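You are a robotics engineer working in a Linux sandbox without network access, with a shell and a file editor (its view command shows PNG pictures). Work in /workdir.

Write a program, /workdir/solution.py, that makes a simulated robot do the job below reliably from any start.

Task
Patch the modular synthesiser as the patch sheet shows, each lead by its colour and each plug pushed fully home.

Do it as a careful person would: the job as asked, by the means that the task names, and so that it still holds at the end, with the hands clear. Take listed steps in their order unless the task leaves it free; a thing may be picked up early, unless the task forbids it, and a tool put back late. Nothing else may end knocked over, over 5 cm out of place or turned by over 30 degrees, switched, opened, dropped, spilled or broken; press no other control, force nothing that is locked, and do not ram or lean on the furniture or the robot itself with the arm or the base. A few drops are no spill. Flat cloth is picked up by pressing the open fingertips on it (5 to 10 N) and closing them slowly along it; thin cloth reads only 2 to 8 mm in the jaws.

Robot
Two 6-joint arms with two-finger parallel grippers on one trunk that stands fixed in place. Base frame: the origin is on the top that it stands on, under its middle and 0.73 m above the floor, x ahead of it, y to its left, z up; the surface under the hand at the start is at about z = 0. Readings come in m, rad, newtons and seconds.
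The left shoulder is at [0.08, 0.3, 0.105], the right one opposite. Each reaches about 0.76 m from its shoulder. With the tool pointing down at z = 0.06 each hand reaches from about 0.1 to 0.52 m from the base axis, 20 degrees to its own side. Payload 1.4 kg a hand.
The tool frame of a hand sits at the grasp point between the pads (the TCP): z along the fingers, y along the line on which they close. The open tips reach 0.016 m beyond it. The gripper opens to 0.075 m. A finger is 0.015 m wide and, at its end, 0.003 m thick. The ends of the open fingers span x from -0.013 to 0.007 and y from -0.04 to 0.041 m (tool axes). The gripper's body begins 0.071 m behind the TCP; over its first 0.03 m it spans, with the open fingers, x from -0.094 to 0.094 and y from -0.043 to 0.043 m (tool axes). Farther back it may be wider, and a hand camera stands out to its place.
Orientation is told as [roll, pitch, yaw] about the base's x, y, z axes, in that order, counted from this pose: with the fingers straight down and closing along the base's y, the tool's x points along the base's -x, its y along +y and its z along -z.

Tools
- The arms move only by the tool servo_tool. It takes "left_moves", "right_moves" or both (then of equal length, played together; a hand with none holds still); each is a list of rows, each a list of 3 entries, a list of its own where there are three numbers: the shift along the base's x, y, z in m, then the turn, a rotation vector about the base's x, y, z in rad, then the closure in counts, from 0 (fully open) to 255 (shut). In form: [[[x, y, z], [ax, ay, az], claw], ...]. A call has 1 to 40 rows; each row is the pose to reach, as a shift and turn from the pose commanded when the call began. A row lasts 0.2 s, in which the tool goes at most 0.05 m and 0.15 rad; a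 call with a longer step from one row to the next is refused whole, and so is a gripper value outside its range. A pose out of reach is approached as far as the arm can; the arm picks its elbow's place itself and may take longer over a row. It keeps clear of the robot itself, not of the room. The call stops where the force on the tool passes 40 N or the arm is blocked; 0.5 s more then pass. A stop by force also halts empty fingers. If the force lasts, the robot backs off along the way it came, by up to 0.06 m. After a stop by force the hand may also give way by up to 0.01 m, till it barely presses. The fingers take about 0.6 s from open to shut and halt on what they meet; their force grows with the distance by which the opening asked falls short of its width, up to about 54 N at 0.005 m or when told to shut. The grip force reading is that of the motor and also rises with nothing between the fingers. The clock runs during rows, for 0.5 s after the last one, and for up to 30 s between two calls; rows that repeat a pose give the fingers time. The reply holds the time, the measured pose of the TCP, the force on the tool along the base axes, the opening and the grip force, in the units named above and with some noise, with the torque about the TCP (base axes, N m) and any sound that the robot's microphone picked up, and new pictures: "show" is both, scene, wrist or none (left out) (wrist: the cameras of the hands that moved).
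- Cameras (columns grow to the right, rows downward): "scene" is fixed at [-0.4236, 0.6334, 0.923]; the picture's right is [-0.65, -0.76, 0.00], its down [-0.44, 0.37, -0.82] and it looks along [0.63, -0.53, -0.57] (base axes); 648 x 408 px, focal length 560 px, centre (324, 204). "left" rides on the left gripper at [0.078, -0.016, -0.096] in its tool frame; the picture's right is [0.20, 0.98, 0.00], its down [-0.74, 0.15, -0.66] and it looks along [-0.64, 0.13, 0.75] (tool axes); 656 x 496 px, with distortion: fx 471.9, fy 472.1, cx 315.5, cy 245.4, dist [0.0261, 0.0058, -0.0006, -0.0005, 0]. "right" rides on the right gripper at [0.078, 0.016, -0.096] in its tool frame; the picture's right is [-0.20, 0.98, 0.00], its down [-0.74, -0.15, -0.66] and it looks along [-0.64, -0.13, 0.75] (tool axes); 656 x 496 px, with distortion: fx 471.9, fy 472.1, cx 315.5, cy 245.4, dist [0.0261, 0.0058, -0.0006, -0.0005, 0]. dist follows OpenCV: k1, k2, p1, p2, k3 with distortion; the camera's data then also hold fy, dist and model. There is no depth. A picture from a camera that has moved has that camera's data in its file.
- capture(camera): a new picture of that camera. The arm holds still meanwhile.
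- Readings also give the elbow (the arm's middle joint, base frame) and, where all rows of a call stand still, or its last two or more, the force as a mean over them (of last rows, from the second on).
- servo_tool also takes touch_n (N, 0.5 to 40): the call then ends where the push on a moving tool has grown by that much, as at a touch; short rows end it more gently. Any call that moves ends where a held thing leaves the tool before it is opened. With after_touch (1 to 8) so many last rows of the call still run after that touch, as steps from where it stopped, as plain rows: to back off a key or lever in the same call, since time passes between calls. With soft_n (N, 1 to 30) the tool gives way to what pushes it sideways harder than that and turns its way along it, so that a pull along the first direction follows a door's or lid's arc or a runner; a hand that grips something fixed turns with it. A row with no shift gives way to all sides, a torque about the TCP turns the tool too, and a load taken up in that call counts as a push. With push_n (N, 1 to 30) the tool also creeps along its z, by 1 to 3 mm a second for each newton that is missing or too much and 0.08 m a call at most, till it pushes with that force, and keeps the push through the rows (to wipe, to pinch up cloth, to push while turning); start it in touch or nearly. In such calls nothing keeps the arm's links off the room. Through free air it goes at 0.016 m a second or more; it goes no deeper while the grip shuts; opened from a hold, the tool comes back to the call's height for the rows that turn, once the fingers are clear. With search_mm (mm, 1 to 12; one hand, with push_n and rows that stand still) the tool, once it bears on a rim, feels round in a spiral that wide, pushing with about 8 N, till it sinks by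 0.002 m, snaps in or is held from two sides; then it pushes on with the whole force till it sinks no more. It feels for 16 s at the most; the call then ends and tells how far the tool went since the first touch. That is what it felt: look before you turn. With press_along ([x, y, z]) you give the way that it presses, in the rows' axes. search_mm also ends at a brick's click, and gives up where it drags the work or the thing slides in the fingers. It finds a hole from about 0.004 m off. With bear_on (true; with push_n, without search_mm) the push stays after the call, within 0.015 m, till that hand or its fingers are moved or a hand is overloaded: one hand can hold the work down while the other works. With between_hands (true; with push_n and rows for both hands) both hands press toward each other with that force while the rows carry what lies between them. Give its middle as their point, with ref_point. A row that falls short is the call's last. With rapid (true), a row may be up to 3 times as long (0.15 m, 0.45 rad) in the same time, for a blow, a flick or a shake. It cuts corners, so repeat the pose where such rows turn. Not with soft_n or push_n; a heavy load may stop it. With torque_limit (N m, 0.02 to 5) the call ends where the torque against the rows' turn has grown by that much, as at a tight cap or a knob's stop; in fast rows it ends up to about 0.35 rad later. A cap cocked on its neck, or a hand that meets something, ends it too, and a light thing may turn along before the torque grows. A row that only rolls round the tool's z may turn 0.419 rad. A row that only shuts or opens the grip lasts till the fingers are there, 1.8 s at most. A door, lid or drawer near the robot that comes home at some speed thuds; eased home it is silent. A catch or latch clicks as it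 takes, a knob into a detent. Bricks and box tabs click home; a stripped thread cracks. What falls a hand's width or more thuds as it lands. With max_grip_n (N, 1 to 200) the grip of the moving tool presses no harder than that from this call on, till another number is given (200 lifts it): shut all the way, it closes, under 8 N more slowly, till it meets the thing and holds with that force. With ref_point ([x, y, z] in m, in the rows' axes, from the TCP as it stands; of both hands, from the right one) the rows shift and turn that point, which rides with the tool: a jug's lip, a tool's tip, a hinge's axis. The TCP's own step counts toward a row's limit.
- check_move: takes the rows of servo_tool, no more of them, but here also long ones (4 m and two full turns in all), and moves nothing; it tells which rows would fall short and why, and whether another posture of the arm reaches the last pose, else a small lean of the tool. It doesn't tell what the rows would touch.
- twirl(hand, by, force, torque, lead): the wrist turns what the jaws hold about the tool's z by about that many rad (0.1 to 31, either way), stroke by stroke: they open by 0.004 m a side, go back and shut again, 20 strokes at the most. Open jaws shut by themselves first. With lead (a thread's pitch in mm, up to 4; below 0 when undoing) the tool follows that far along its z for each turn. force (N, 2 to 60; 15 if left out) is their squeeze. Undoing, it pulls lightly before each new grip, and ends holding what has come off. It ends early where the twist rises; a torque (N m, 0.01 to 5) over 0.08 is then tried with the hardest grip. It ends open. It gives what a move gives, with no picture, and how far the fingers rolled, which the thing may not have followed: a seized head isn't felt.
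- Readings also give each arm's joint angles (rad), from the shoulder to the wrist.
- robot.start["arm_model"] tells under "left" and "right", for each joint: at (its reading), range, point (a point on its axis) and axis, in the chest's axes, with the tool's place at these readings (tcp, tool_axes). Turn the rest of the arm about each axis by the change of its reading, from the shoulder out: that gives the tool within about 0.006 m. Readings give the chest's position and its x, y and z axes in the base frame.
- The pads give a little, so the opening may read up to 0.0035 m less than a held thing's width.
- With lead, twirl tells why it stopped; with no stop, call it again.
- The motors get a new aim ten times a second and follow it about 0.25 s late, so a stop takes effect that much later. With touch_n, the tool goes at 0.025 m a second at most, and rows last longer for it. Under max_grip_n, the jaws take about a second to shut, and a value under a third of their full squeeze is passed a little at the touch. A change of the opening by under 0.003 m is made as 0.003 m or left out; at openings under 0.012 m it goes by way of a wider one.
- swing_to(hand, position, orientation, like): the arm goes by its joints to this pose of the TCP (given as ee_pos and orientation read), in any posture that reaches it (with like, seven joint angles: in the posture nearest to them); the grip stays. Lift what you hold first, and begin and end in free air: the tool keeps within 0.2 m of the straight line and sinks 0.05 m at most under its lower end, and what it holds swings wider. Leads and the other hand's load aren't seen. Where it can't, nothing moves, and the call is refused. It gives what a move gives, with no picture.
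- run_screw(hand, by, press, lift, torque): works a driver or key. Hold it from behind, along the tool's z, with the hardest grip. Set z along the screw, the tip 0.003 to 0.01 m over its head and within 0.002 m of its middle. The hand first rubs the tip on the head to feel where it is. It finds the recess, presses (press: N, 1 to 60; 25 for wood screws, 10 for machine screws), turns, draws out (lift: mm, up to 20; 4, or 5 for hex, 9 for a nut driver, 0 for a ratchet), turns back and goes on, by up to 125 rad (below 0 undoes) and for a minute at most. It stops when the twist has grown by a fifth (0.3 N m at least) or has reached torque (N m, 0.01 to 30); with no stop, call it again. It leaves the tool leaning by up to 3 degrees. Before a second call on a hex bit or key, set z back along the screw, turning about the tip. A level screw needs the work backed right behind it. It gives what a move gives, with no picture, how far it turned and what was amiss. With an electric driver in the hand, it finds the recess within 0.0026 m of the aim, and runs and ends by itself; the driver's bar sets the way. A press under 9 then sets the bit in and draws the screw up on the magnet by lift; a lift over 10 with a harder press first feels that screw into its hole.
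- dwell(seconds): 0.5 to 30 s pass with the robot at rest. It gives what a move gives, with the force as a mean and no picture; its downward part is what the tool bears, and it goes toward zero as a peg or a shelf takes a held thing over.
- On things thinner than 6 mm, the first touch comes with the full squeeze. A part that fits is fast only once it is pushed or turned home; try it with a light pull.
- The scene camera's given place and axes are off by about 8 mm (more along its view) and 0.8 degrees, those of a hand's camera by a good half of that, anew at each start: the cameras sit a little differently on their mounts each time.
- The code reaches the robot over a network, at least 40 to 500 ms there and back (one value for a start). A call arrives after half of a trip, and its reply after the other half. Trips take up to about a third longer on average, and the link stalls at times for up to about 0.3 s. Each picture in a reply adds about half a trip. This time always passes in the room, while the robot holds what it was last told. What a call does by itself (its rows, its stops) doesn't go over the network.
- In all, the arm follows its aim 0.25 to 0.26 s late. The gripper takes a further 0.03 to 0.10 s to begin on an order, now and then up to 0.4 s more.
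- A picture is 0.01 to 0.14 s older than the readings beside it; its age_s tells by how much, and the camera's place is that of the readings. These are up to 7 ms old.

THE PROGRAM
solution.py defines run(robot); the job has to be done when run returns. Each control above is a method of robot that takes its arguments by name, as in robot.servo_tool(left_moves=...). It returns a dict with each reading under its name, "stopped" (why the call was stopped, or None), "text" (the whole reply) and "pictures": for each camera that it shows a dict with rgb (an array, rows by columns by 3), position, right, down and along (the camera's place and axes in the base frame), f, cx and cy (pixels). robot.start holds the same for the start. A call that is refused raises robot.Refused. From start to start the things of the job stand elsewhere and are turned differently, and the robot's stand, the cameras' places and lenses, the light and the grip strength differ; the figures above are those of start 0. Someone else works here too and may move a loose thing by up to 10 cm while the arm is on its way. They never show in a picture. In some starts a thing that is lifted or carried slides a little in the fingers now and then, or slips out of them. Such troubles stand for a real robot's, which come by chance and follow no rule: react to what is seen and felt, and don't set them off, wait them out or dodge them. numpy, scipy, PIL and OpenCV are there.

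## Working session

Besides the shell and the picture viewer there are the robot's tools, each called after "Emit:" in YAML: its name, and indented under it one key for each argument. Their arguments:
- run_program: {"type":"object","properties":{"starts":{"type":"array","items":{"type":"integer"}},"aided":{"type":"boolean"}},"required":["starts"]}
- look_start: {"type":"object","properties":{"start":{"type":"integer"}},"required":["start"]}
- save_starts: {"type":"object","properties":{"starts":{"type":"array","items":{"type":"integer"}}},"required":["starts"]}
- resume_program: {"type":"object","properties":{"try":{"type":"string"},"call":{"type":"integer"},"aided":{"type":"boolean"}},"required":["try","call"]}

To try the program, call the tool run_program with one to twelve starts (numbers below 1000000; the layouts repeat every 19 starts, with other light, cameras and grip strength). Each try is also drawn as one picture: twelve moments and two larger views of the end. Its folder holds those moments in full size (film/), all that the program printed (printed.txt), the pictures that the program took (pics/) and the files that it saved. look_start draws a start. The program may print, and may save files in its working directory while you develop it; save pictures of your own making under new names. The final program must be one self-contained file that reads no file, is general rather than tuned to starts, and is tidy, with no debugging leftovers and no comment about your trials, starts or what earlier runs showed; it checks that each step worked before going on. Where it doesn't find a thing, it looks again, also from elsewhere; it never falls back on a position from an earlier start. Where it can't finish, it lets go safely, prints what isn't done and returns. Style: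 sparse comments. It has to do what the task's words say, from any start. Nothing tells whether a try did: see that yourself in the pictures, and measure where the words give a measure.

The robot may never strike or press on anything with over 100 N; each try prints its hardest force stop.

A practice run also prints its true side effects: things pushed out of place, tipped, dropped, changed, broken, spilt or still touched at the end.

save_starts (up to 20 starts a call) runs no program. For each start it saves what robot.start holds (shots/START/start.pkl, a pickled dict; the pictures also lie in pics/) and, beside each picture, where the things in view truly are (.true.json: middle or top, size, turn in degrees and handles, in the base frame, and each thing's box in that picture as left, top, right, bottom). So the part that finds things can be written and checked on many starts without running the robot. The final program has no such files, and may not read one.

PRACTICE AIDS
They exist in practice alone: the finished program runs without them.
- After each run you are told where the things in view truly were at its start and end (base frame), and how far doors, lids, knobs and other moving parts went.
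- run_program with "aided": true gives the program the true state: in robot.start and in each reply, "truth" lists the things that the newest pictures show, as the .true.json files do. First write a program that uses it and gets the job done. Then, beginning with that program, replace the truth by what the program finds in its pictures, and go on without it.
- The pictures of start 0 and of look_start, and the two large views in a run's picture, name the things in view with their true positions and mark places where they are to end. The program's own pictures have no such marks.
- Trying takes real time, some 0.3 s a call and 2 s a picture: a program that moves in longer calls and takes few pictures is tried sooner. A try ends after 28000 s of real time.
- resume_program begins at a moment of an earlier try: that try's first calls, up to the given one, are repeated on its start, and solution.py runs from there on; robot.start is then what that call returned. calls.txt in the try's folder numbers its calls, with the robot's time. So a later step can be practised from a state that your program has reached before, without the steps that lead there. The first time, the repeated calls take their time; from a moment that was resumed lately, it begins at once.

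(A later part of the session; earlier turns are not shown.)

```bash
cd /workdir && cat src/e_job.py
```

```text
class Job:
    def __init__(self, robot):
        readings = dict(robot.start)
        self.arms = [Arm(robot, name, readings) for name in ("left", "right")]
        self.room = Room(self.arms)
        self.panel = self.room.panel
        self.patch = {}
        self.last_seen = {}
        self.misses, self.doubts = Counter(), Counter()
        self.unseen = set()
        self.tried = []
        self.random = np.random.default_rng(0)

    def glance(self, arm, p, azimuth, lean, claw):
        q = arm.nearest(p, facing(rad(azimuth) * arm.side, rad(lean)), margin=0.08)[0]
        arm.move([q], claw=claw)
        return arm.look()

    def find_panel(self, arm, higher):
        for x, y, lean in ((0.19, 0.12, 3), (0.19, 0.02, 20), (0.14, 0.04, -5)):
            if not self.panel.sightings:
                self.panel.sight(arm, self.glance(arm, [x, y * arm.side, 0.17 + higher], -30, lean, 255))
            for aside in (0.04, -0.01, 0.08):
                p = np.clip(self.panel.at(-0.1, aside * arm.side, 0.12 + higher), [0.13, -0.2, 0], [0.27, 0.2, 1])
                if self.panel.sight(arm, self.glance(arm, p, -10, 8, 255)):
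                    return True
        return False

    def survey(self, higher):
        """Find the panel, and with its help the errors of the arms and their cameras."""
        self.panel.forget()
        views = {arm: [self.glance(arm, [0.24, 0.33 * arm.side, 0.16], 0, 10, 0)] for arm in self.arms}
        for arm in self.arms:
            arm.offsets, sighted = USUAL_OFFSETS, 0
            if self.find_panel(arm, higher):
                for x, y, z, azimuth, lean, claw in SURVEY:
                    view = self.glance(arm, self.panel.at(x, y * arm.side, z + higher), azimuth, lean, claw)
                    if self.panel.sight(arm, view):
                        self.panel.calibrate(self.arms)
                        arm.gains = arm.gains * self.panel.white_balance(view) ** 0.6
                        sighted += 1
                    if not claw:
                        views[arm].append(view)
            measured = sighted >= 3 and arm.find_eye(views[arm])
            arm.move([arm.nearest([0.24, 0.36 * arm.side, 0.16], facing(0, rad(10)))[0]], claw=255)
            if not measured or not self.panel.calibrate(self.arms):
                return False
            D('eye',sighted,mm(arm.eye),arm.gains) #DBG
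        self.room.board = self.panel.p, self.panel.R
        D('panel',mm(self.panel.p),deg(heading(self.panel.R[:,0])),deg(self.arms[0].offsets),deg(self.arms[1].offsets)) #DBG
        return True

    def find_panel_again(self, arm):
        places = (0, 0.07, 0.23), (0, -0.03, 0.27), (-0.08, 0.08, 0.27), (0.07, 0.03, 0.3), (0, 0.16, 0.3)
        for x, y, distance in places:
            view = self.room.look_at(arm, self.panel.at(x, y * arm.side), distance, -rad(15) * arm.side, rad(25))
            found = view and self.panel.track(view, *self.panel.search(view))
            D('refind',found and mm(found[0]-self.panel.p)) #DBG
            if found:
                self.panel.place(*found)
                return True
        return False

    def read_patch(self):
        """Read the sheet until two views of it agree."""
        patches = []
        for arm in self.arms:
            for distance, turn in ((0.36, 0), (0.33, -15), (0.4, 8), (0.3, -25), (0.37, -8)):
                p, R = self.room.sheet_pose()
                view = self.room.look_at(arm, p - 0.014 * R[:, 0], distance, rad(turn) * arm.side, rad(77))
                found = view and read_sheet(view, p, R)
                D('sheet',found and (found[2],mm(self.panel.local(found[0])),deg(heading(found[1][:,0])))) #DBG
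                if found:
                    p, R, patch = found
                    self.room.sheet = p, yawed(heading(R[:, 1]) - np.pi / 2) @ rot([0, SHEET_LEAN - np.pi / 2, 0])
                    if patch and patch in patches:
                        self.patch = patch
                        break
                    patches.append(patch)
            self.room.park(arm)
            if self.patch:
                return True
        return False

    def spot(self, view, colour):
        """The loose plugs of a colour in this view, the one with most free cable first, and where there may be more."""
        p, R = self.room.sheet_pose()
        page = np.mgrid[-0.18:0.12:20j, -0.21:0.21:20j, 0:1].reshape(3, -1).T @ R.T + p
        post = np.mgrid[-0.012:0.012:2j, -0.012:0.012:2j, 0:0.034:2j].reshape(3, -1).T
        posts = [self.panel.jack(jack) + post for jack in self.patch[colour] if jack in self.room.seated]
        ignored = view.silhouettes([page] + posts)
        found, hints = Outline(view, colour).plugs(ignored)
        if not found and view.mask(colour).any():
            brightest = np.percentile(view.hsv[..., 2][view.mask(colour) > 0], 99)
            found, more = Outline(view, colour, 0.53 * brightest).plugs(ignored)
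            hints = more or hints
        _, labels, stats, _ = cv2.connectedComponentsWithStats(view.mask(colour))
        free = stats[labels, cv2.CC_STAT_AREA] * (labels > 0)
        plugs = []
        for centre, axis in sorted(found, key=lambda plug: (-sample(free, view.pixels(plug[0])).round(), -plug[0][0])):
            if centre[2] < BODY_R:
                centre = view.on_plane(view.pixels(centre), BODY_R * UP)[0]
            plugs.append((centre, unit(level(axis)) if centre[2] < 0.015 or abs(axis[2]) < 0.22 else axis))
        return plugs, hints

    def find_leads(self):
        views = []
        for places in (((-0.1, 0), (0.04, 0)), ((-0.22, 25), (-0.04, -20), (0.09, 10))):
            for arm in self.arms:
                for beyond, azimuth in places:
                    target = level(self.room.sheet_pose()[0]) + [beyond, 0.31 * arm.side, 0]
                    view = self.room.look_at(arm, target, 0.28, rad(azimuth) * arm.side)
                    if view:
                        views.append(view)
                        for colour in self.patch:
                            self.last_seen.update({colour: centre for centre, _ in self.spot(view, colour)[0]})
                self.room.park(arm)
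            D('leads',{c:mm(p) for c,p in self.last_seen.items()}) #DBG
            if len(self.last_seen) == len(self.patch):
                break
        if views:
            self.room.find_table(views)

    def landing(self, arm, aside):
        p = level(self.panel.at(-0.03, aside * arm.side))
        p[0] = max(p[0], 0.25)
        return p

    def find_plugs(self, arm, colour):
        places = [(self.last_seen[colour], 0.25)] if colour in self.last_seen else []
        places += [(level(self.panel.at(x, y * arm.side)), 0.3) for x, y in SEARCH]
        closer = 0
        while places:
            target, distance = places.pop(0)
            view = self.room.look_at(arm, target, distance, heading(target - arm.base) + self.random.uniform(-0.5, 0.5))
            plugs, hints = self.spot(view, colour) if view else ([], [])
            D('find',colour,mm(target),view is not None,[(mm(c),deg(heading(a)),deg(np.arcsin(a[2]))) for c,a in plugs],mm(hints)) #DBG
            if plugs:
                return plugs
            if hints and closer < 4:
                self.last_seen[colour] = hints[0]
                places.insert(0, (hints[closer % len(hints)], 0.2))
                closer += 1
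        return []

    def fits(self, arm, plug, slant, R, opening, margin=0.07):
        q = arm.solve(plug[0] - R @ planned_hold(slant)[:3], R, margin)
        lift = 0.003 + 0.01 * min(plug[1][2], 0) + (opening / 2 + 0.002) * abs(R[2, 1])
        return q is not None and self.room.clearance(arm, q, opening, lift) >= 0

    def grasp(self, arm, plug, opening):
        """The best way to take a loose plug: its cost, the plug's slant in the fingers, and the tool's axes."""
        options, best = [], None
        for skew, roll, slant in product((0, -12, 12, -24, 24, -33, 33), range(-175, 181, 5), SLANTS):
            R = holding(yawed(rad(skew)) @ plug[1], rad(slant), rad(roll))
            if R[2, 2] < -0.5 and R[2, 0] < 0.6 and abs(R[2, 1]) < 0.78:
                repeats = sum(norm(R - other) < 0.3 for other in self.tried)
                awkward = (R[2, 1] / 0.3) ** 2 + (R[2, 1] / 0.36) ** 4 + (skew / 21) ** 2
                options.append((SLANTS[slant] + awkward + 3 * repeats, rad(slant), R))
        for cost, slant, R in sorted(options, key=lambda option: option[0]):
            if best and cost >= best[0]:
                break
            for width, penalty in ((0.012, np.inf), (opening, 3), (opening + 0.01, 1), (opening + 0.02, 0)):
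                if not self.fits(arm, plug, slant, R, width):
                    break
                if cost + penalty < (best[0] if best else np.inf):
                    best = cost + penalty, slant, R
        return best

    def hover(self, arm, plug, grasp, opening, spot):
        """Go over the plug and spot it from close by. Gives the plug and the grasp as they are then, or None."""
        for leeway in (0.3, 0.6, 0.9):
            cost, slant, R = grasp
            p = plug[0] - R @ planned_hold(slant)[:3] + 0.05 * unit(UP - R[:, 2] - 0.8 * R[2, 1] * R[:, 1])
            q = arm.posture(p, R)
            before, claw = plug, claw_for(opening + 0.014 * abs(R[:, 1] @ plug[1]))
            plug = self.room.travel(arm, q, self.room.crossing_height(arm, q), claw) and spot(plug)
            D('hover','x','cost',grasp[0],deg(grasp[1]),R[2].round(2),'skew',deg(np.arcsin(R[:,1]@before[1])),plug and (mm(self.panel.local(plug[0])),mm(plug[0]-before[0]),deg(heading(plug[1])),deg(np.arcsin(plug[1][2]))));truth(arm,G['colour'],1) #DBG
            if not plug:
                break
            if norm(plug[0] - before[0]) < 0.015 and angle_between(plug[1], before[1]) < leeway:
                turn = wrapped(heading(plug[1]) - heading(before[1])) if abs(plug[1][2]) < 0.4 else 0
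                for turned in (yawed(np.clip(turn, -0.15, 0.15)) @ R, R):
                    if leeway > 0.8 or self.fits(arm, plug, slant, turned, 0.016, margin=0):
                        return plug, (cost, slant, turned)
            grasp = self.grasp(arm, plug, opening)
            if grasp is None:
                break
        self.tried.append(R)
        return None

    def pick(self, arm, plug, grasp, opening, spot):
        """Take up the plug under the hand."""
        arm.hold, R = planned_hold(grasp[1]), grasp[2]
        self.tried.append(R)
        middle, play = arm.hold[:3], opening / 2 - BODY_R
        lying = abs(plug[1][2]) < 0.4
        rolled = lying * play * R[2, 1] * (level(R[:, 1]) + np.sign(R[2, 1]) * UP)
        depth = 0.007 if lying else 0.002
        above, leans = arm.joints(), arm.events["lean"]
        if arm.bring(middle, plug[0] + rolled + 0.016 * UP, R):
            arm.adjust(plug[0] + rolled + 0.012 * UP - arm.place_of(middle))
        # The hand bears on the springy cable as it comes down, which may shove the plug away.
        for left in range(4, -1, -1):
            shift = plug[0] + rolled - depth * UP - arm.place_of(middle)
            room = self.room.clearance(arm, arm.shifted(arm.joints(), shift), lift=0.012)
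            if arm.events["lean"] > leans or room < -0.006:
                D('   retreat') #DBG
                arm.move([above], 0.015)
                return False
            arm.creep(shift)
            blocked = arm.read("contact_force")[2] > 16
            plug = left and not blocked and spot(plug)
            off = plug and plug[0] + rolled - arm.place_of(middle)
            D('   low',(plug or None) and (mm(off@R),mm(off[2]),deg(np.arcsin(plug[1][2]))),arm.read('contact_force'));truth(arm,G['colour']) #DBG
            if not plug or norm(off) > 0.045:
                break
            if -0.005 < off @ plug[1] < 0.0035 and abs(level(off) @ R[:, 1]) < play and off[2] > -0.004:
                break
            arm.creep(0.5 * level(off) + (0.012 if abs(off @ R[:, 1]) > play else 0.003) * UP)
        if rolled[2] > 0.001 or blocked:
            # The upper finger would pass over the plug unless the hand sinks while they close.
            arm.send([arm.pushing(arm.joints(), -3 * UP, middle)] * 4, claw_for(0.016))
            D('   staged',mm(arm.place_of(middle)),arm.read('contact_force'),arm.read('opening')) #DBG
            arm.grip(255)
        else:
            arm.grip(255, sink=depth / 2)
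        if not arm.holds_something() and arm.read("contact_force")[2] < 5:
            D('   deeper',arm.read('contact_force')) #DBG
            arm.grip(claw_for(opening))
            arm.nudge(-0.007 * UP)
            arm.grip(255, sink=0.003)
        if 0.007 < arm.read("opening") < 0.0101:
            # Pinched at the very tips, it would work loose.
            D('   shallow',arm.read('opening')) #DBG
            arm.grip(claw_for(0.017))
            arm.grip(255, sink=0.005)
        state(arm,'gripped');truth(arm,G['colour']) #DBG
        if arm.holds_something() and arm.read("opening") < 0.0128:
            arm.nudge(0.06 * unit(UP - R[:, 2]), 0.015)
            if arm.holds_something():
                return True
        self.let_go(arm, opening)
        return False

    def take_plug(self, arm, colour, opening):
        def spot(plug):
            plug = min(self.spot(arm.look(), colour)[0], key=lambda other: norm(other[0] - plug[0]), default=None)
            if plug:
                self.last_seen[colour] = plug[0]
            return plug

        options = []
        for rank, plug in enumerate(self.find_plugs(arm, colour)):
            self.last_seen[colour] = plug[0]
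            grasp = self.grasp(arm, plug, opening)
            options += [(grasp[0] + 0.6 * rank + 4 * (self.panel.beside(plug[0]) < 0), plug, grasp)] if grasp else []
        found = options and self.hover(arm, *min(options, key=lambda option: option[0])[1:], opening, spot)
        return bool(found) and self.pick(arm, *found, opening, spot)

    def take_cable(self, arm, colour):
        """Take up a lead whose plugs can't be got at, by a stretch of its cable that lies free on the table."""
        target = level(self.last_seen.get(colour, self.landing(arm, 0.28)))
        view = self.room.look_at(arm, target, 0.22, heading(target - arm.base), rad(15))
        if not view or not view.mask(colour).any():
            return False
        points = view.on_plane(np.argwhere(view.mask(colour))[::2, ::-1], BODY_R * UP)
        places = sorted(points[::40], key=lambda point: abs(norm(point - target) - self.random.uniform(0.04, 0.08)))
        for point in places[:30]:
            near = points[norm(points - point, axis=1) < 0.017]
            _, spread, axes = np.linalg.svd((near - near.mean(0)) / np.sqrt(len(near)), full_matrices=False)
            if len(near) > 40 and spread[0] > 0.008 and spread[1] < 0.002:
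                for cable in ((near.mean(0), axes[0]), (near.mean(0), -axes[0])):
                    grasp = self.grasp(arm, cable, PICK_OPENINGS[0])
< truncated lines 278-440 >
...e, 0.06) for pose in stations]
            clear = all(q is not None for q in qs) and self.room.clearance(arm, qs[0]) > 0
            return clear and arm.within_limits(joints_for(stations)[-1])

        ways = [(x, rad(oblique), np.clip(hold[3] - rad(45), 0, rad(most)))
                for oblique in (5, 12, 20, 28, 36, 45) for most in (20, 13, 5) for x in (0.0, 0.045, -0.045)]
        way = next(filter(possible, ways), None)
        p, R = self.panel.at(-0.05, arm.side * (HALF_WIDTH - 0.03), 0.11), self.panel.R @ facing(rad(12) * arm.side)
        p[0] = max(p[0], 0.17)
        found = way and self.room.travel(arm, arm.posture(p, R), 0.12, step=0.025) and self.panel.confirm(arm.look())
        D('wipe',way and (way[0],deg(way[1:])),deg(slant),'found',found and mm(found[0]-self.panel.p)) #DBG
        if not found:
            return self.find_panel_again(arm)
        path = joints_for(poses(*found, *way))
        if arm.move([self.room.raised(arm, path[0], 0.15), *path[:2]], 0.025):
            arm.grip(255, max(2 - effort, 1))
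            arm.move(path[2:], 0.005)
        D('   wiped',mm((arm.place_of(PINCH)-found[0])@found[1]-[0,HALF_WIDTH*arm.side,0]),deg(np.arcsin(-arm.pose()[1][2,0])),arm.read('contact_force'),arm.read('gripper_force'),arm.read('opening')) #DBG
        away = 0.08 * arm.side * self.panel.R[:, 1] + 0.016 * UP
        arm.move([arm.shifted(arm.joints(), away)], 0.015, max_grip_n=200)
        arm.hold = np.r_[WIPED, slant + rad(8), 0]
        return arm.see_hold(colour) or self.measure(arm, colour)

    def approaches(self, arm, jack, hold):
        """Tool axes that set the held plug upright into the jack, best first."""
        centre, axis = in_hand(hold)
        found = []
        for azimuth in rad(np.arange(-120, 121, 10)):
            R = facing(azimuth, hold[3])
            R = turn_onto(R @ axis, -UP) @ R
            p = self.panel.jack(jack) + HOME_Z * UP - R @ centre
            q = arm.solve(p, R, 0.1)
            if q is None or arm.nearest(p + 0.03 * UP, R, q, 0.08)[1] > 1e-3:
                continue
            pressing = arm.pushing(q, -25 * UP, centre)
            middles, radii = arm.spheres(pressing, 0.012)
            trunk = (trunk_distance(middles) - radii)[:-2].min()
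            room = self.room.clearance(arm, q, 0.022)
            sight = self.room.distance(np.linspace(p + R @ arm.eye, self.panel.jack(jack), 20)[:-5]).min()
            if room > -0.004 and trunk > -0.012 and arm.within_limits(pressing):
                cramped = 400 * max(0.008 - room, -trunk, 0) + 200 * max(0.008 - sight, 0)
                found.append((0.7 * abs(azimuth - rad(30) * arm.side) + cramped, R))
        return [R for _, R in sorted(found, key=lambda option: option[0])]

    def stir(self, arm, radius):
        """Circle with the pin just over the panel, to push cables away from the jack."""
        q = arm.shifted(arm.aimed_joints(), -0.001 * UP)
        shifts = [radius * min(turn / 3, 1) * direction(turn) for turn in np.arange(0.4, 9.5, 0.4)] + [0.003 * UP]
        arm.move([arm.shifted(q, self.panel.R @ np.minimum(shift, [0.015, 1, 1])) for shift in shifts], 0.01)
        D('   stir') #DBG

    def carry(self, arm, jack, R, trailing):
        """Bring the plug over the jack; low along its row if the lead's other plug is to stay on the table."""
        centre, axis = in_hand(arm.hold)
        x, y, _ = JACKS[jack]
        barred = any(JACKS[other, 0] == x and arm.side * (JACKS[other, 1] - y) > 0 for other in self.room.seated)
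        low = trailing and not barred
        for aside in [arm.side * (HALF_WIDTH + 0.01)] * low + [y]:
            p = self.panel.at(x, aside, 0.025) - R @ (centre + PIN_END * axis)
            if not self.room.travel(arm, arm.posture(p, R), p[2] if low else 0.165, step=0.025):
                return False
        return True

    def insert(self, arm, jack, effort):
        """Lower the plug into the jack by sight and press it home."""
        colour = G['colour'] #DBG
        centre, axis = in_hand(arm.hold)
        tip = centre + PIN_END * axis
        D('insert',colour,jack,'az',deg(heading(-arm.pose()[1][:,0])),'tip',mm(tip)) #DBG
        arm.events["snap"] = push = misses = stirs = 0
        for step in range(32):
            view = arm.look()
            found = self.panel.confirm(view)
            if not found or not arm.holds_plug() or misses > 3 or step > 12 + 5 * (misses + stirs):
                D('   lost',found is None,misses) #DBG
                break
            origin, axes = found
            beyond = (0, 0, 0.002, -0.002)[misses] * unit(level(view.R[:, 2]))
            off = (arm.place_of(tip) - beyond - origin) @ axes - JACKS[jack]
            upright = turn_onto(arm.pose()[1] @ axis, -axes[:, 2])
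            D('   off',mm(off),'DOWN' if push else '','tilt',deg(norm(rotvec(upright))),'shift',mm(origin+axes@JACKS[jack]-self.panel.jack(jack)),arm.read('contact_force'),deg(arm.drag)) #DBG
            if push and off[2] < -0.0035:
                if self.press(arm, tip, -axes[:, 2]):
                    return True
                arm.look();truth(arm,colour) #DBG
                break
            if push == 6 and norm(off[:2]) < 0.002:
                push = 14
                arm.move([arm.pushing(arm.joints(), -push * axes[:, 2], tip)], 0.006)
            elif push:
                # The pin stands on the panel, which shows how far from the camera its end is.
                p, R = arm.pose()
                tip += 0.7 * ((view.on_plane(view.pixels(p + R @ tip), origin, axes[:, 2])[0] - p) @ R - tip)
                D('   tip',mm(tip));truth(arm,colour) #DBG
                arm.creep(0.007 * UP)
                push, misses = 0, misses + 1
            elif off[2] > 0.013 or norm(rotvec(upright)) > rad(3.5):
                aim, aimed = arm.pose(arm.aimed_joints())
                arm.bring(tip, aim + aimed @ tip - axes @ (off - 0.009 * UP), upright @ aimed, 0.006)
            elif norm(off[:2]) > 0.0012 or off[2] > 0.006:
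                arm.adjust(-axes @ (off - 0.0035 * UP))
            elif stirs < (2 if cable_under(view, arm.place_of(tip)) else bool(effort)):
                self.stir(arm, 0.016 + 0.006 * (stirs > 0 or effort > 1))
                stirs += 1
            else:
                push = 6
                arm.creep(-axes @ (off + 0.004 * UP))
                D('   landed',mm((arm.place_of(tip) - origin) @ axes - JACKS[jack]),arm.read('contact_force')) #DBG
                arm.move([arm.pushing(arm.joints() + arm.drag, -push * axes[:, 2], tip)], 0.006)
        if not self.draw_out(arm):
            return True
        if not found:
            self.find_panel_again(arm)
        return False

    def press(self, arm, tip, way):
        """Push harder and harder until the plug snaps home."""
        for force in (15, 22, 27, 31):
            if not arm.events["snap"]:
                arm.move([arm.pushing(arm.joints(), force * way, tip)], 0.008)
                D('   press',force,arm.read('contact_force')) #DBG
        arm.move([arm.shifted(arm.joints(), 0.004 * UP)], 0.015)
        return arm.events["snap"] > 0

    def next_jack(self, arm, colour):
        """The open jack from which the cable will hang out farthest toward this arm's side."""
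        def overhang(jack):
            options = self.approaches(arm, jack, np.r_[WIPED, rad(30), 0])
            return arm.side * (JACKS[jack, 1] - 0.1 * options[0][1, 0]) if options else -1

        return max(self.open_jacks(colour), key=overhang)

    def plug_in(self, arm, colour):
        """Bring what the hand has taken to the lead's next jack."""
        jack, first = self.next_jack(arm, colour), len(self.open_jacks(colour)) == 2
        usable = 0 < arm.hold[3] < rad(100) and arm.holds_plug()
        known = usable and arm.see_hold(colour)
        if first:
            self.haul(arm)
        self.last_seen[colour] = self.landing(arm, 0.24)
        known = known or usable and self.measure(arm, colour)
        wipes, tried = 0, []
        while known and len(tried) < 3:
            slants = (slant for slant in rad([26, 32, 38, 44])
                      if self.approaches(arm, jack, np.r_[WIPED, slant - rad(3), 0]))
            slant = next(slants, rad(30))
            options = self.approaches(arm, jack, arm.hold)
            if wipes < 3 and arm.hold[3] > max(slant + rad(4), rad(40 + 2 * wipes) if options else 0):
                known, wipes = self.wipe(arm, colour, slant, wipes), wipes + 1
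                continue
            if not options or arm.hold[3] > rad(52):
                break
            R = min(options, key=lambda R: sum(angle_between(R[:, 1], other[:, 1]) < rad(15) for other in tried))
            if self.carry(arm, jack, R, first) and self.insert(arm, jack, len(tried)):
                self.room.seated[jack] = colour
                self.let_go(arm)
                truth(arm,colour,1) #DBG
                if not arm.events["snap"]:
                    self.revisit(arm, jack)
                return True
            tried.append(R)
            known = self.measure(arm, colour)
        return False

    def open_jacks(self, colour):
        return [jack for jack in self.patch[colour] if jack not in self.room.seated]

    def order(self):
        """The unfinished leads, far rows first and from left to right, so that they get in each other's way least."""
        return sorted(filter(self.open_jacks, self.patch),
                      key=lambda colour: (-JACKS[self.patch[colour], 0].min(), min(self.patch[colour])))

    def advance(self, arm, colour):
        across = len(self.open_jacks(colour)) == 2 and arm.side * JACKS[self.patch[colour], 1].mean() < -0.01
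        return self.take(arm, colour) and (self.hand_over if across else self.plug_in)(arm, colour)

    def make_sure(self, arm, colour, jack, anew):
        """Press on a plug that isn't seen home, or set it anew in case a cable is caught under it."""
        return not self.revisit(arm, jack, pull=anew) or self.plug_in(arm, colour)

    def attempt(self, step, arm, colour, *more):
        """One go at a lead. It ends with the hand empty."""
        checkpoint(colour) #DBG
        try:
            self.room.park(self.room.other(arm))
            if step(arm, colour, *more):
                failed(False) #DBG
                return True
        except (arm.robot.Refused, ValueError, cv2.error) as error:
            print(f"A go at the {colour} lead broke off: {error}")
            D('ERROR',traceback.format_exc()) #DBG
        if arm.holds_something():
            self.lay_down(arm, colour)
        elif arm.claw == 255:
            self.let_go(arm)
        self.find_panel_again(arm)
        failed(True) #DBG
        return False

    def hand_for(self, colour):
        """The arm on whose side the lead is plugged in or lies; now and then the other one if that gets nowhere."""
        places = [self.panel.jack(jack) for jack in self.patch[colour] if jack in self.room.seated]
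        aside = self.panel.local(places[0] if places else self.last_seen.get(colour, self.panel.p))[1]
        return self.arms[bool(aside < 0) != (self.misses[colour] % 8 == 5)]

    def inspect(self):
        """Note which jacks are seen empty and which with their plug fully home. Gives the plugs seen neither way."""
        unseen = {jack: colour for colour, jacks in self.patch.items() for jack in jacks}
        for azimuths, arm, turn in product(((-30, -65), (5, -90)), self.arms, (0, 1)):
            nearest = [jack for jack in unseen if arm.side * JACKS[jack, 1] > -COLUMN]
            if not nearest:
                continue
            self.room.park(self.room.other(arm))
            middle = self.panel.at(*JACKS[nearest].mean(0))
            view = self.room.look_at(arm, middle, 0.25, rad(azimuths[turn]) * arm.side, rad(42))
            found = view and (self.panel.confirm(view) or self.panel.track(view, *self.panel.search(view)))
            if found:
                self.panel.place(*found)
                rings = panel_rings(view)
                for jack in list(unseen):
                    place = found[0] + found[1] @ JACKS[jack]
                    if stands_home(view, unseen[jack], place):
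                        self.room.seated[jack] = unseen.pop(jack)
                    elif (norm(rings - view.pixels(place), axis=1) < 3).any():
                        del unseen[jack]
                        if jack in self.room.seated:
                            self.last_seen[self.room.seated.pop(jack)] = place
            D('inspect',bool(found),set(unseen)) #DBG
        return unseen.keys() & self.room.seated.keys()

    def check(self):
        """Look the plugs over and see to the doubtful ones. True if none needed that."""
        for arm in self.arms:
            arm.events["pop"] = 0
        self.unseen = self.inspect()
        doubtful = {jack: self.room.seated[jack] for jack in self.unseen if self.doubts[jack] < 3}
        for jack, colour in doubtful.items():
            self.doubts[jack] += 1
            anew = self.doubts[jack] == 2
            aside = 2 * JACKS[self.patch[colour], 1].sum() - JACKS[jack, 1] if anew else JACKS[jack, 1]
            self.attempt(self.make_sure, self.arms[bool(aside < 0)], colour, jack, anew)
        for arm in self.arms:
            self.room.park(arm)
        return not doubtful and not self.heard_plug_pop()

    def heard_plug_pop(self):
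        return any(arm.events["pop"] for arm in self.arms)

    def work(self):
        for _ in range(7):
            for colour in self.order():
                failures = 0
                while self.open_jacks(colour) and failures < 6:
                    failures += not self.attempt(self.advance, self.hand_for(colour), colour)
                if self.heard_plug_pop():
                    break
            if self.check() and not self.order():
                return

    def finish(self):
        for arm in self.arms:
            if arm.holds_something():
                self.let_go(arm)
            self.room.park(arm)
        if not self.patch:
            print("Not done: the synthesiser or its patch sheet wasn't made out, so nothing is patched.")
        for colour, jacks in self.patch.items():
            if self.open_jacks(colour):
                print(f"Not done: {len(self.open_jacks(colour))} plug(s) of the {colour} lead.")
            elif self.unseen.intersection(jacks):
                print(f"Not confirmed: a plug of the {colour} lead couldn't be seen to stand fully home.")
        scene(self.arms[0].robot,'end');print(len(self.room.seated),'seated;',G['fails'],'fails') #DBG


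def run(robot):
    job = Job(robot)
    try:
        if any(job.survey(higher) for higher in (0, 0.01, 0.025, 0.04)) and job.read_patch():
            job.find_leads()
            job.work()
    except (robot.Refused, ValueError, cv2.error) as error:
        print(f"The job broke off: {error}")
    finally:
        job.finish()
```

```bash
cd /workdir && cat dev/mk.sh dev/fin.sh dev/x42.py dev/par.txt; ls; ls runs 2>/dev/null | tail -5
```

```text
cd /workdir; cat src/*.py dev/dbg.py "$@" > solution.py
cd /workdir; cat src/*.py | grep -v '#DBG$' > solution.py
python3 - <<'P'
import ast,re,collections
s=open('solution.py').read();t=ast.parse(s)
words=collections.Counter(re.findall(r'[A-Za-z_]\w*',s))
names=set()
for n in ast.walk(t):
    if isinstance(n,(ast.FunctionDef,ast.ClassDef)): names.add(n.name)
    if isinstance(n,ast.Name) and isinstance(n.ctx,ast.Store): names.add(n.id)
    if isinstance(n,ast.Attribute) and isinstance(n.ctx,ast.Store): names.add(n.attr)
    if isinstance(n,ast.alias): names.add(n.asname or n.name)
print('once:',[n for n in names if words[n]<2])
for f in ast.walk(t):
    if isinstance(f,ast.FunctionDef):
        st={n.id for n in ast.walk(f) if isinstance(n,ast.Name) and isinstance(n.ctx,ast.Store)}|{a.arg for a in f.args.args}
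        ld={n.id for n in ast.walk(f) if isinstance(n,ast.Name) and isinstance(n.ctx,ast.Load)}
        if st-ld-{'_','self'}: print('unused',f.name,st-ld-{'_','self'})
import builtins
args={a.arg for f in ast.walk(t) if isinstance(f,(ast.FunctionDef,ast.Lambda)) for a in f.args.args+[x for x in (f.args.vararg,f.args.kwarg) if x]}
print('undefined:',{n.id for n in ast.walk(t) if isinstance(n,ast.Name)}-names-args-set(dir(builtins))-{'error'})
L=s.split('\n');print(len(L),'lines; longest',sorted((len(l),i+1) for i,l in enumerate(L))[-6:],'over120',sum(len(l)>120 for l in L))
print([l.strip() for l in L if re.search(r"dbg|DBG|truth|open\(",l)])
P
def main(robot):
    P=eval(open('/workdir/dev/par.txt').read())
    j=restore(robot,P['run'],P['ck']);a=j.arms[P['arm']];G['colour']=P['colour']
    m=[m for m in pickle.load(open(f"/workdir/runs/{P['run']}/mov.pkl",'rb')) if m['call']==P['call']][0]
    a.aim=a.pose(m['a']-a.offsets);a.claw=255;a.hold=planned_hold(rad(65))
    a.see_hold(P['colour'])
    src=open('/workdir/src/e_job.py').read();src=src[src.index('    def wipe'):src.index('    def approaches')]
    for x,y in P['subs']:
        assert x in src;src=src.replace(x,y)
    ns={};exec('if 1:\n'+src,globals(),ns);ns['wipe'](j,a,P['colour'],rad(26),0)
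    print('\n'.join(n[:110] for n in NOTES if 'RESYNC' not in n))
dict(run='041_start113',ck=655,call=667,arm=1,colour='blue',subs=[('arm.move(path[2:], 0.005)','''for q in [arm.aimed_joints()]+arm.through(path[2:], 0.005):
                arm.send([q]);arm.see_hold(colour);NOTES[-1]=NOTES[-1].split('hold')[1].replace('[1. 1. 1. 0. 0.]','')+f" {mm((arm.place_of(PINCH)-found[0])@found[1]-[0,HALF_WIDTH*arm.side,0])[1:]} {deg(np.arcsin(-arm.pose()[1][2,0]))} {arm.read('contact_force')[1:]}"
                if not arm.holds_something(): break''')])
dev
pics
runs
shots
solution.py
src
src_old
start0
041_start99
042_start113
043_start113
044_start113
045_start113
```

```bash
cd /workdir && sed -n 276,445p src/e_job.py
```

```text
                    grasp = self.grasp(arm, cable, PICK_OPENINGS[0])
                    if grasp and self.hover(arm, cable, grasp, PICK_OPENINGS[0], lambda _: cable):
                        return self.pick(arm, cable, grasp, PICK_OPENINGS[0], lambda _: None)
        return False

    def grip_seated(self, arm, jack):
        """Shut the fingers where the plug in this jack stands. Gives by how much they missed that place, or None."""
        for slant in rad([28, 36, 44]):
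            arm.hold = planned_hold(slant)
            middle = arm.hold[:3]
            for R in self.approaches(arm, jack, arm.hold)[:3:2]:
                p = self.panel.jack(jack) + 0.04 * UP - R @ middle
                arrived = self.room.travel(arm, arm.posture(p, R), 0.18, claw_for(0.02))
                found = arrived and self.panel.confirm(arm.look())
                D('unplug',jack,bool(found)) #DBG
                if found:
                    centre = found[0] + found[1] @ (JACKS[jack] + HOME_Z * UP)
                    arm.adjust(centre + 0.022 * UP - arm.place_of(middle))
                    arm.creep(centre - arm.place_of(middle))
                    arm.grip(255)
                    state(arm,'gripped');D('   missed',mm(centre - arm.place_of(middle))) #DBG
                    return norm(centre - arm.place_of(middle))
        return None

    def revisit(self, arm, jack, pull=False):
        """Press once more on the plug in this jack, or pull it out. True if it is in the hand then."""
        colour = self.room.seated.pop(jack)
        missed = self.grip_seated(arm, jack)
        reached = missed is not None and missed < 0.009
        if reached and arm.holds_plug():
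            if pull and self.draw_out(arm):
                arm.events -= Counter(pop=1)
                return True
            arm.events["snap"] = 0
            self.press(arm, arm.hold[:3], -UP)
        if not reached or arm.holds_something():
            self.room.seated[jack] = colour
        if missed is not None:
            self.let_go(arm)
        return False

    def draw_aside(self, arm, colour):
        """Bring what was taken from among the leads to the side, step by step; let go if one of them holds it back."""
        p, R = self.landing(arm, HALF_WIDTH + 0.07) + 0.14 * UP, facing(rad(50) * arm.side)
        path = arm.through([self.room.raised(arm, arm.aimed_joints(), 0.17), arm.posture(p, R)], 0.015)
        for step, q in enumerate(path):
            if not arm.send([q]) or arm.lag() > 0.016:
                D('   snag',step,mm(arm.lag()),arm.read('contact_force')) #DBG
                arm.send(path[max(step - 3, 0):step + 1][::-1])
                self.last_seen[colour] = level(arm.pose()[0])
                self.let_go(arm)
                return False
        return True

    def draw_out(self, arm):
        """Lift the held plug off the panel, pulling harder and harder if it sticks."""
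        middle = arm.hold[:3]
        clear = arm.place_of(middle)[2] + 0.012
        arm.move([arm.shifted(arm.joints(), 0.022 * UP)], 0.008)
        for force in (10, 14, 18, 22):
            if arm.place_of(middle)[2] < clear:
                arm.move([arm.pushing(arm.joints(), force * UP, middle)], 0.006)
                D('   pull',force) #DBG
        free = arm.place_of(middle)[2] > clear
        arm.move([arm.shifted(arm.joints(), 0.025 * free * UP)], 0.01)
        return free

    def take(self, arm, colour):
        """Get hold of the lead: by a loose plug or, where that keeps failing, by its cable or its seated plug."""
        turn = self.misses[colour] % (len(PICK_OPENINGS) + 1)
        seated = [jack for jack in self.patch[colour] if jack in self.room.seated]
        if turn < len(PICK_OPENINGS):
            taken = self.take_plug(arm, colour, PICK_OPENINGS[turn])
        else:
            taken = self.revisit(arm, seated[0], pull=True) if seated else self.take_cable(arm, colour)
        if taken and self.room.seated and self.panel.beside(arm.pose()[0]) < 0:
            taken = self.draw_aside(arm, colour)
        self.misses[colour] += 1
        if taken and arm.holds_plug():
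            self.misses[colour], self.tried = 0, []
        return taken

    def haul(self, arm):
        """Lift a lead so that its other plug comes down beside the synthesiser."""
        R = rot([0, -rad(40), 0]) @ facing(rad(60) * arm.side)
        q = arm.nearest(self.landing(arm, 0.29) + 0.32 * UP, R, margin=0.1, weight=0.02)[0]
        return any(self.room.travel(arm, q, height, step=0.025) for height in (0.3, 0.12))

    def hand_over(self, arm, colour):
        """Swing the lead over the synthesiser's front and lay its held end on the far side, for the other hand."""
        self.haul(arm)
        stations = []
        for aside, z in ((0.12, 0.4), (-0.06, 0.39), (-0.14, 0.27), (-0.22, 0.15), (-0.24, 0.08)):
            p = self.landing(arm, aside) + [-0.06 * (z > 0.2), 0, z]
            R = facing(heading(p - arm.base), 0.3 + 1.5 * z)
            stations.append(arm.nearest(p, R, arm.seed(p, R), 0.12, 0.01)[0])
        done = arm.send(takewhile(lambda q: self.room.clearance(arm, q) > -0.01, arm.through(stations, 0.02)))
        D('handed',done,mm(self.panel.local(arm.pose()[0])));truth(arm,colour,1) #DBG
        self.last_seen[colour] = level(arm.pose()[0])
        self.let_go(arm)
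        return done and self.hand_for(colour) is not arm

    def lay_down(self, arm, colour):
        """Put the held plug beside the synthesiser, turned so that it is easy to take."""
        centre, axis = in_hand(arm.hold)
        fixed = [arm.side * JACKS[jack, 1] for jack in self.patch[colour] if jack in self.room.seated]
        spot = self.landing(arm, np.clip(fixed[0] + 0.2, 0.215, 0.28) if fixed else 0.24)
        spot[2] = max((centre + PIN_END * axis)[2] + 0.008, 0.028)
        for turn in (110, 90, 70, 140) if fixed else (-90, -110, -70, 90):
            R = holding(direction(heading(spot - arm.base) + rad(turn) * arm.side), np.sign(arm.hold[3]) * np.pi / 2)
            q = arm.solve(spot, R)
            if q is not None and self.room.clearance(arm, q) > 0:
                break
        else:
            q = arm.nearest(spot + 0.02 * UP, facing(0))[0]
        above = arm.shifted(q, 0.04 * UP)
        if self.room.travel(arm, above, self.room.crossing_height(arm, above), step=0.025):
            arm.nudge(-0.04 * UP)
        D('laid',turn,mm(arm.pose()[0]-spot)) #DBG
        self.last_seen[colour] = level(arm.pose()[0])
        self.let_go(arm)

    def let_go(self, arm, opening=0.022):
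        arm.grip(claw_for(opening))
        q = arm.aimed_joints()
        arm.move([arm.shifted(q, 0.04 * UP), arm.shifted(q, 0.09 * UP, weight=0.02)], 0.015)

    def measure(self, arm, colour):
        """Hold the plug over the table to see how it sits in the fingers."""
        for azimuth in (50, -10, 85):
            p, R = self.landing(arm, HALF_WIDTH + 0.05) + 0.1 * UP, facing(rad(azimuth) * arm.side)
            q = arm.posture(p, R)
            if arm.holds_plug() and self.room.travel(arm, q, self.room.crossing_height(arm, q), step=0.025):
                if arm.see_hold(colour):
                    return True
        return False

    def wipe(self, arm, colour, slant, effort):
        """Swing the lightly held plug toward the fingers' line by stroking its pin against the synthesiser's cheek."""
        hold = arm.hold
        centre, axis = in_hand(hold)
        reach = (centre - PINCH) @ axis + PIN_END
        if reach > PIN_END + 0.013:
            # Held by its very end, it would fall.
            D('too far back') #DBG
            return False

        def poses(p, R, x, oblique, first):
            azimuth = heading(R[:, 0]) + arm.side * (np.pi / 2 - oblique)
            tilt, last = max(hold[3] - first, rad(35)), slant - rad(20) - 0.4 * (oblique - rad(5))
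            low = reach * np.cos(tilt) - 0.035
            stations = ((0.08, 0.02, first), (0.043, low, first), (reach * np.sin(tilt) - 0.006, low, first),
                        (0.003, 0.0, first), (0.011, -0.002, last))
            spot = p + R @ [x, arm.side * HALF_WIDTH, 0]
            return [(spot + out * direction(azimuth) + z * UP - facing(azimuth, lean) @ PINCH, facing(azimuth, lean))
                    for out, z, lean in stations]

        def joints_for(stations):
            path = [arm.posture(*pose) for pose in stations]
            return path[:-1] + [arm.pushing(path[-1], (5 + effort) * unit(level(stations[0][1][:, 0])), PINCH)]

        def possible(way):
            stations = poses(self.panel.p, self.panel.R, *way)[1::3]
            qs = [arm.solve(*pose, 0.06) for pose in stations]
            clear = all(q is not None for q in qs) and self.room.clearance(arm, qs[0]) > 0
            return clear and arm.within_limits(joints_for(stations)[-1])

        ways = [(x, rad(oblique), np.clip(hold[3] - rad(45), 0, rad(most)))
                for oblique in (5, 12, 20, 28, 36, 45) for most in (20, 13, 5) for x in (0.0, 0.045, -0.045)]
        way = next(filter(possible, ways), None)
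```

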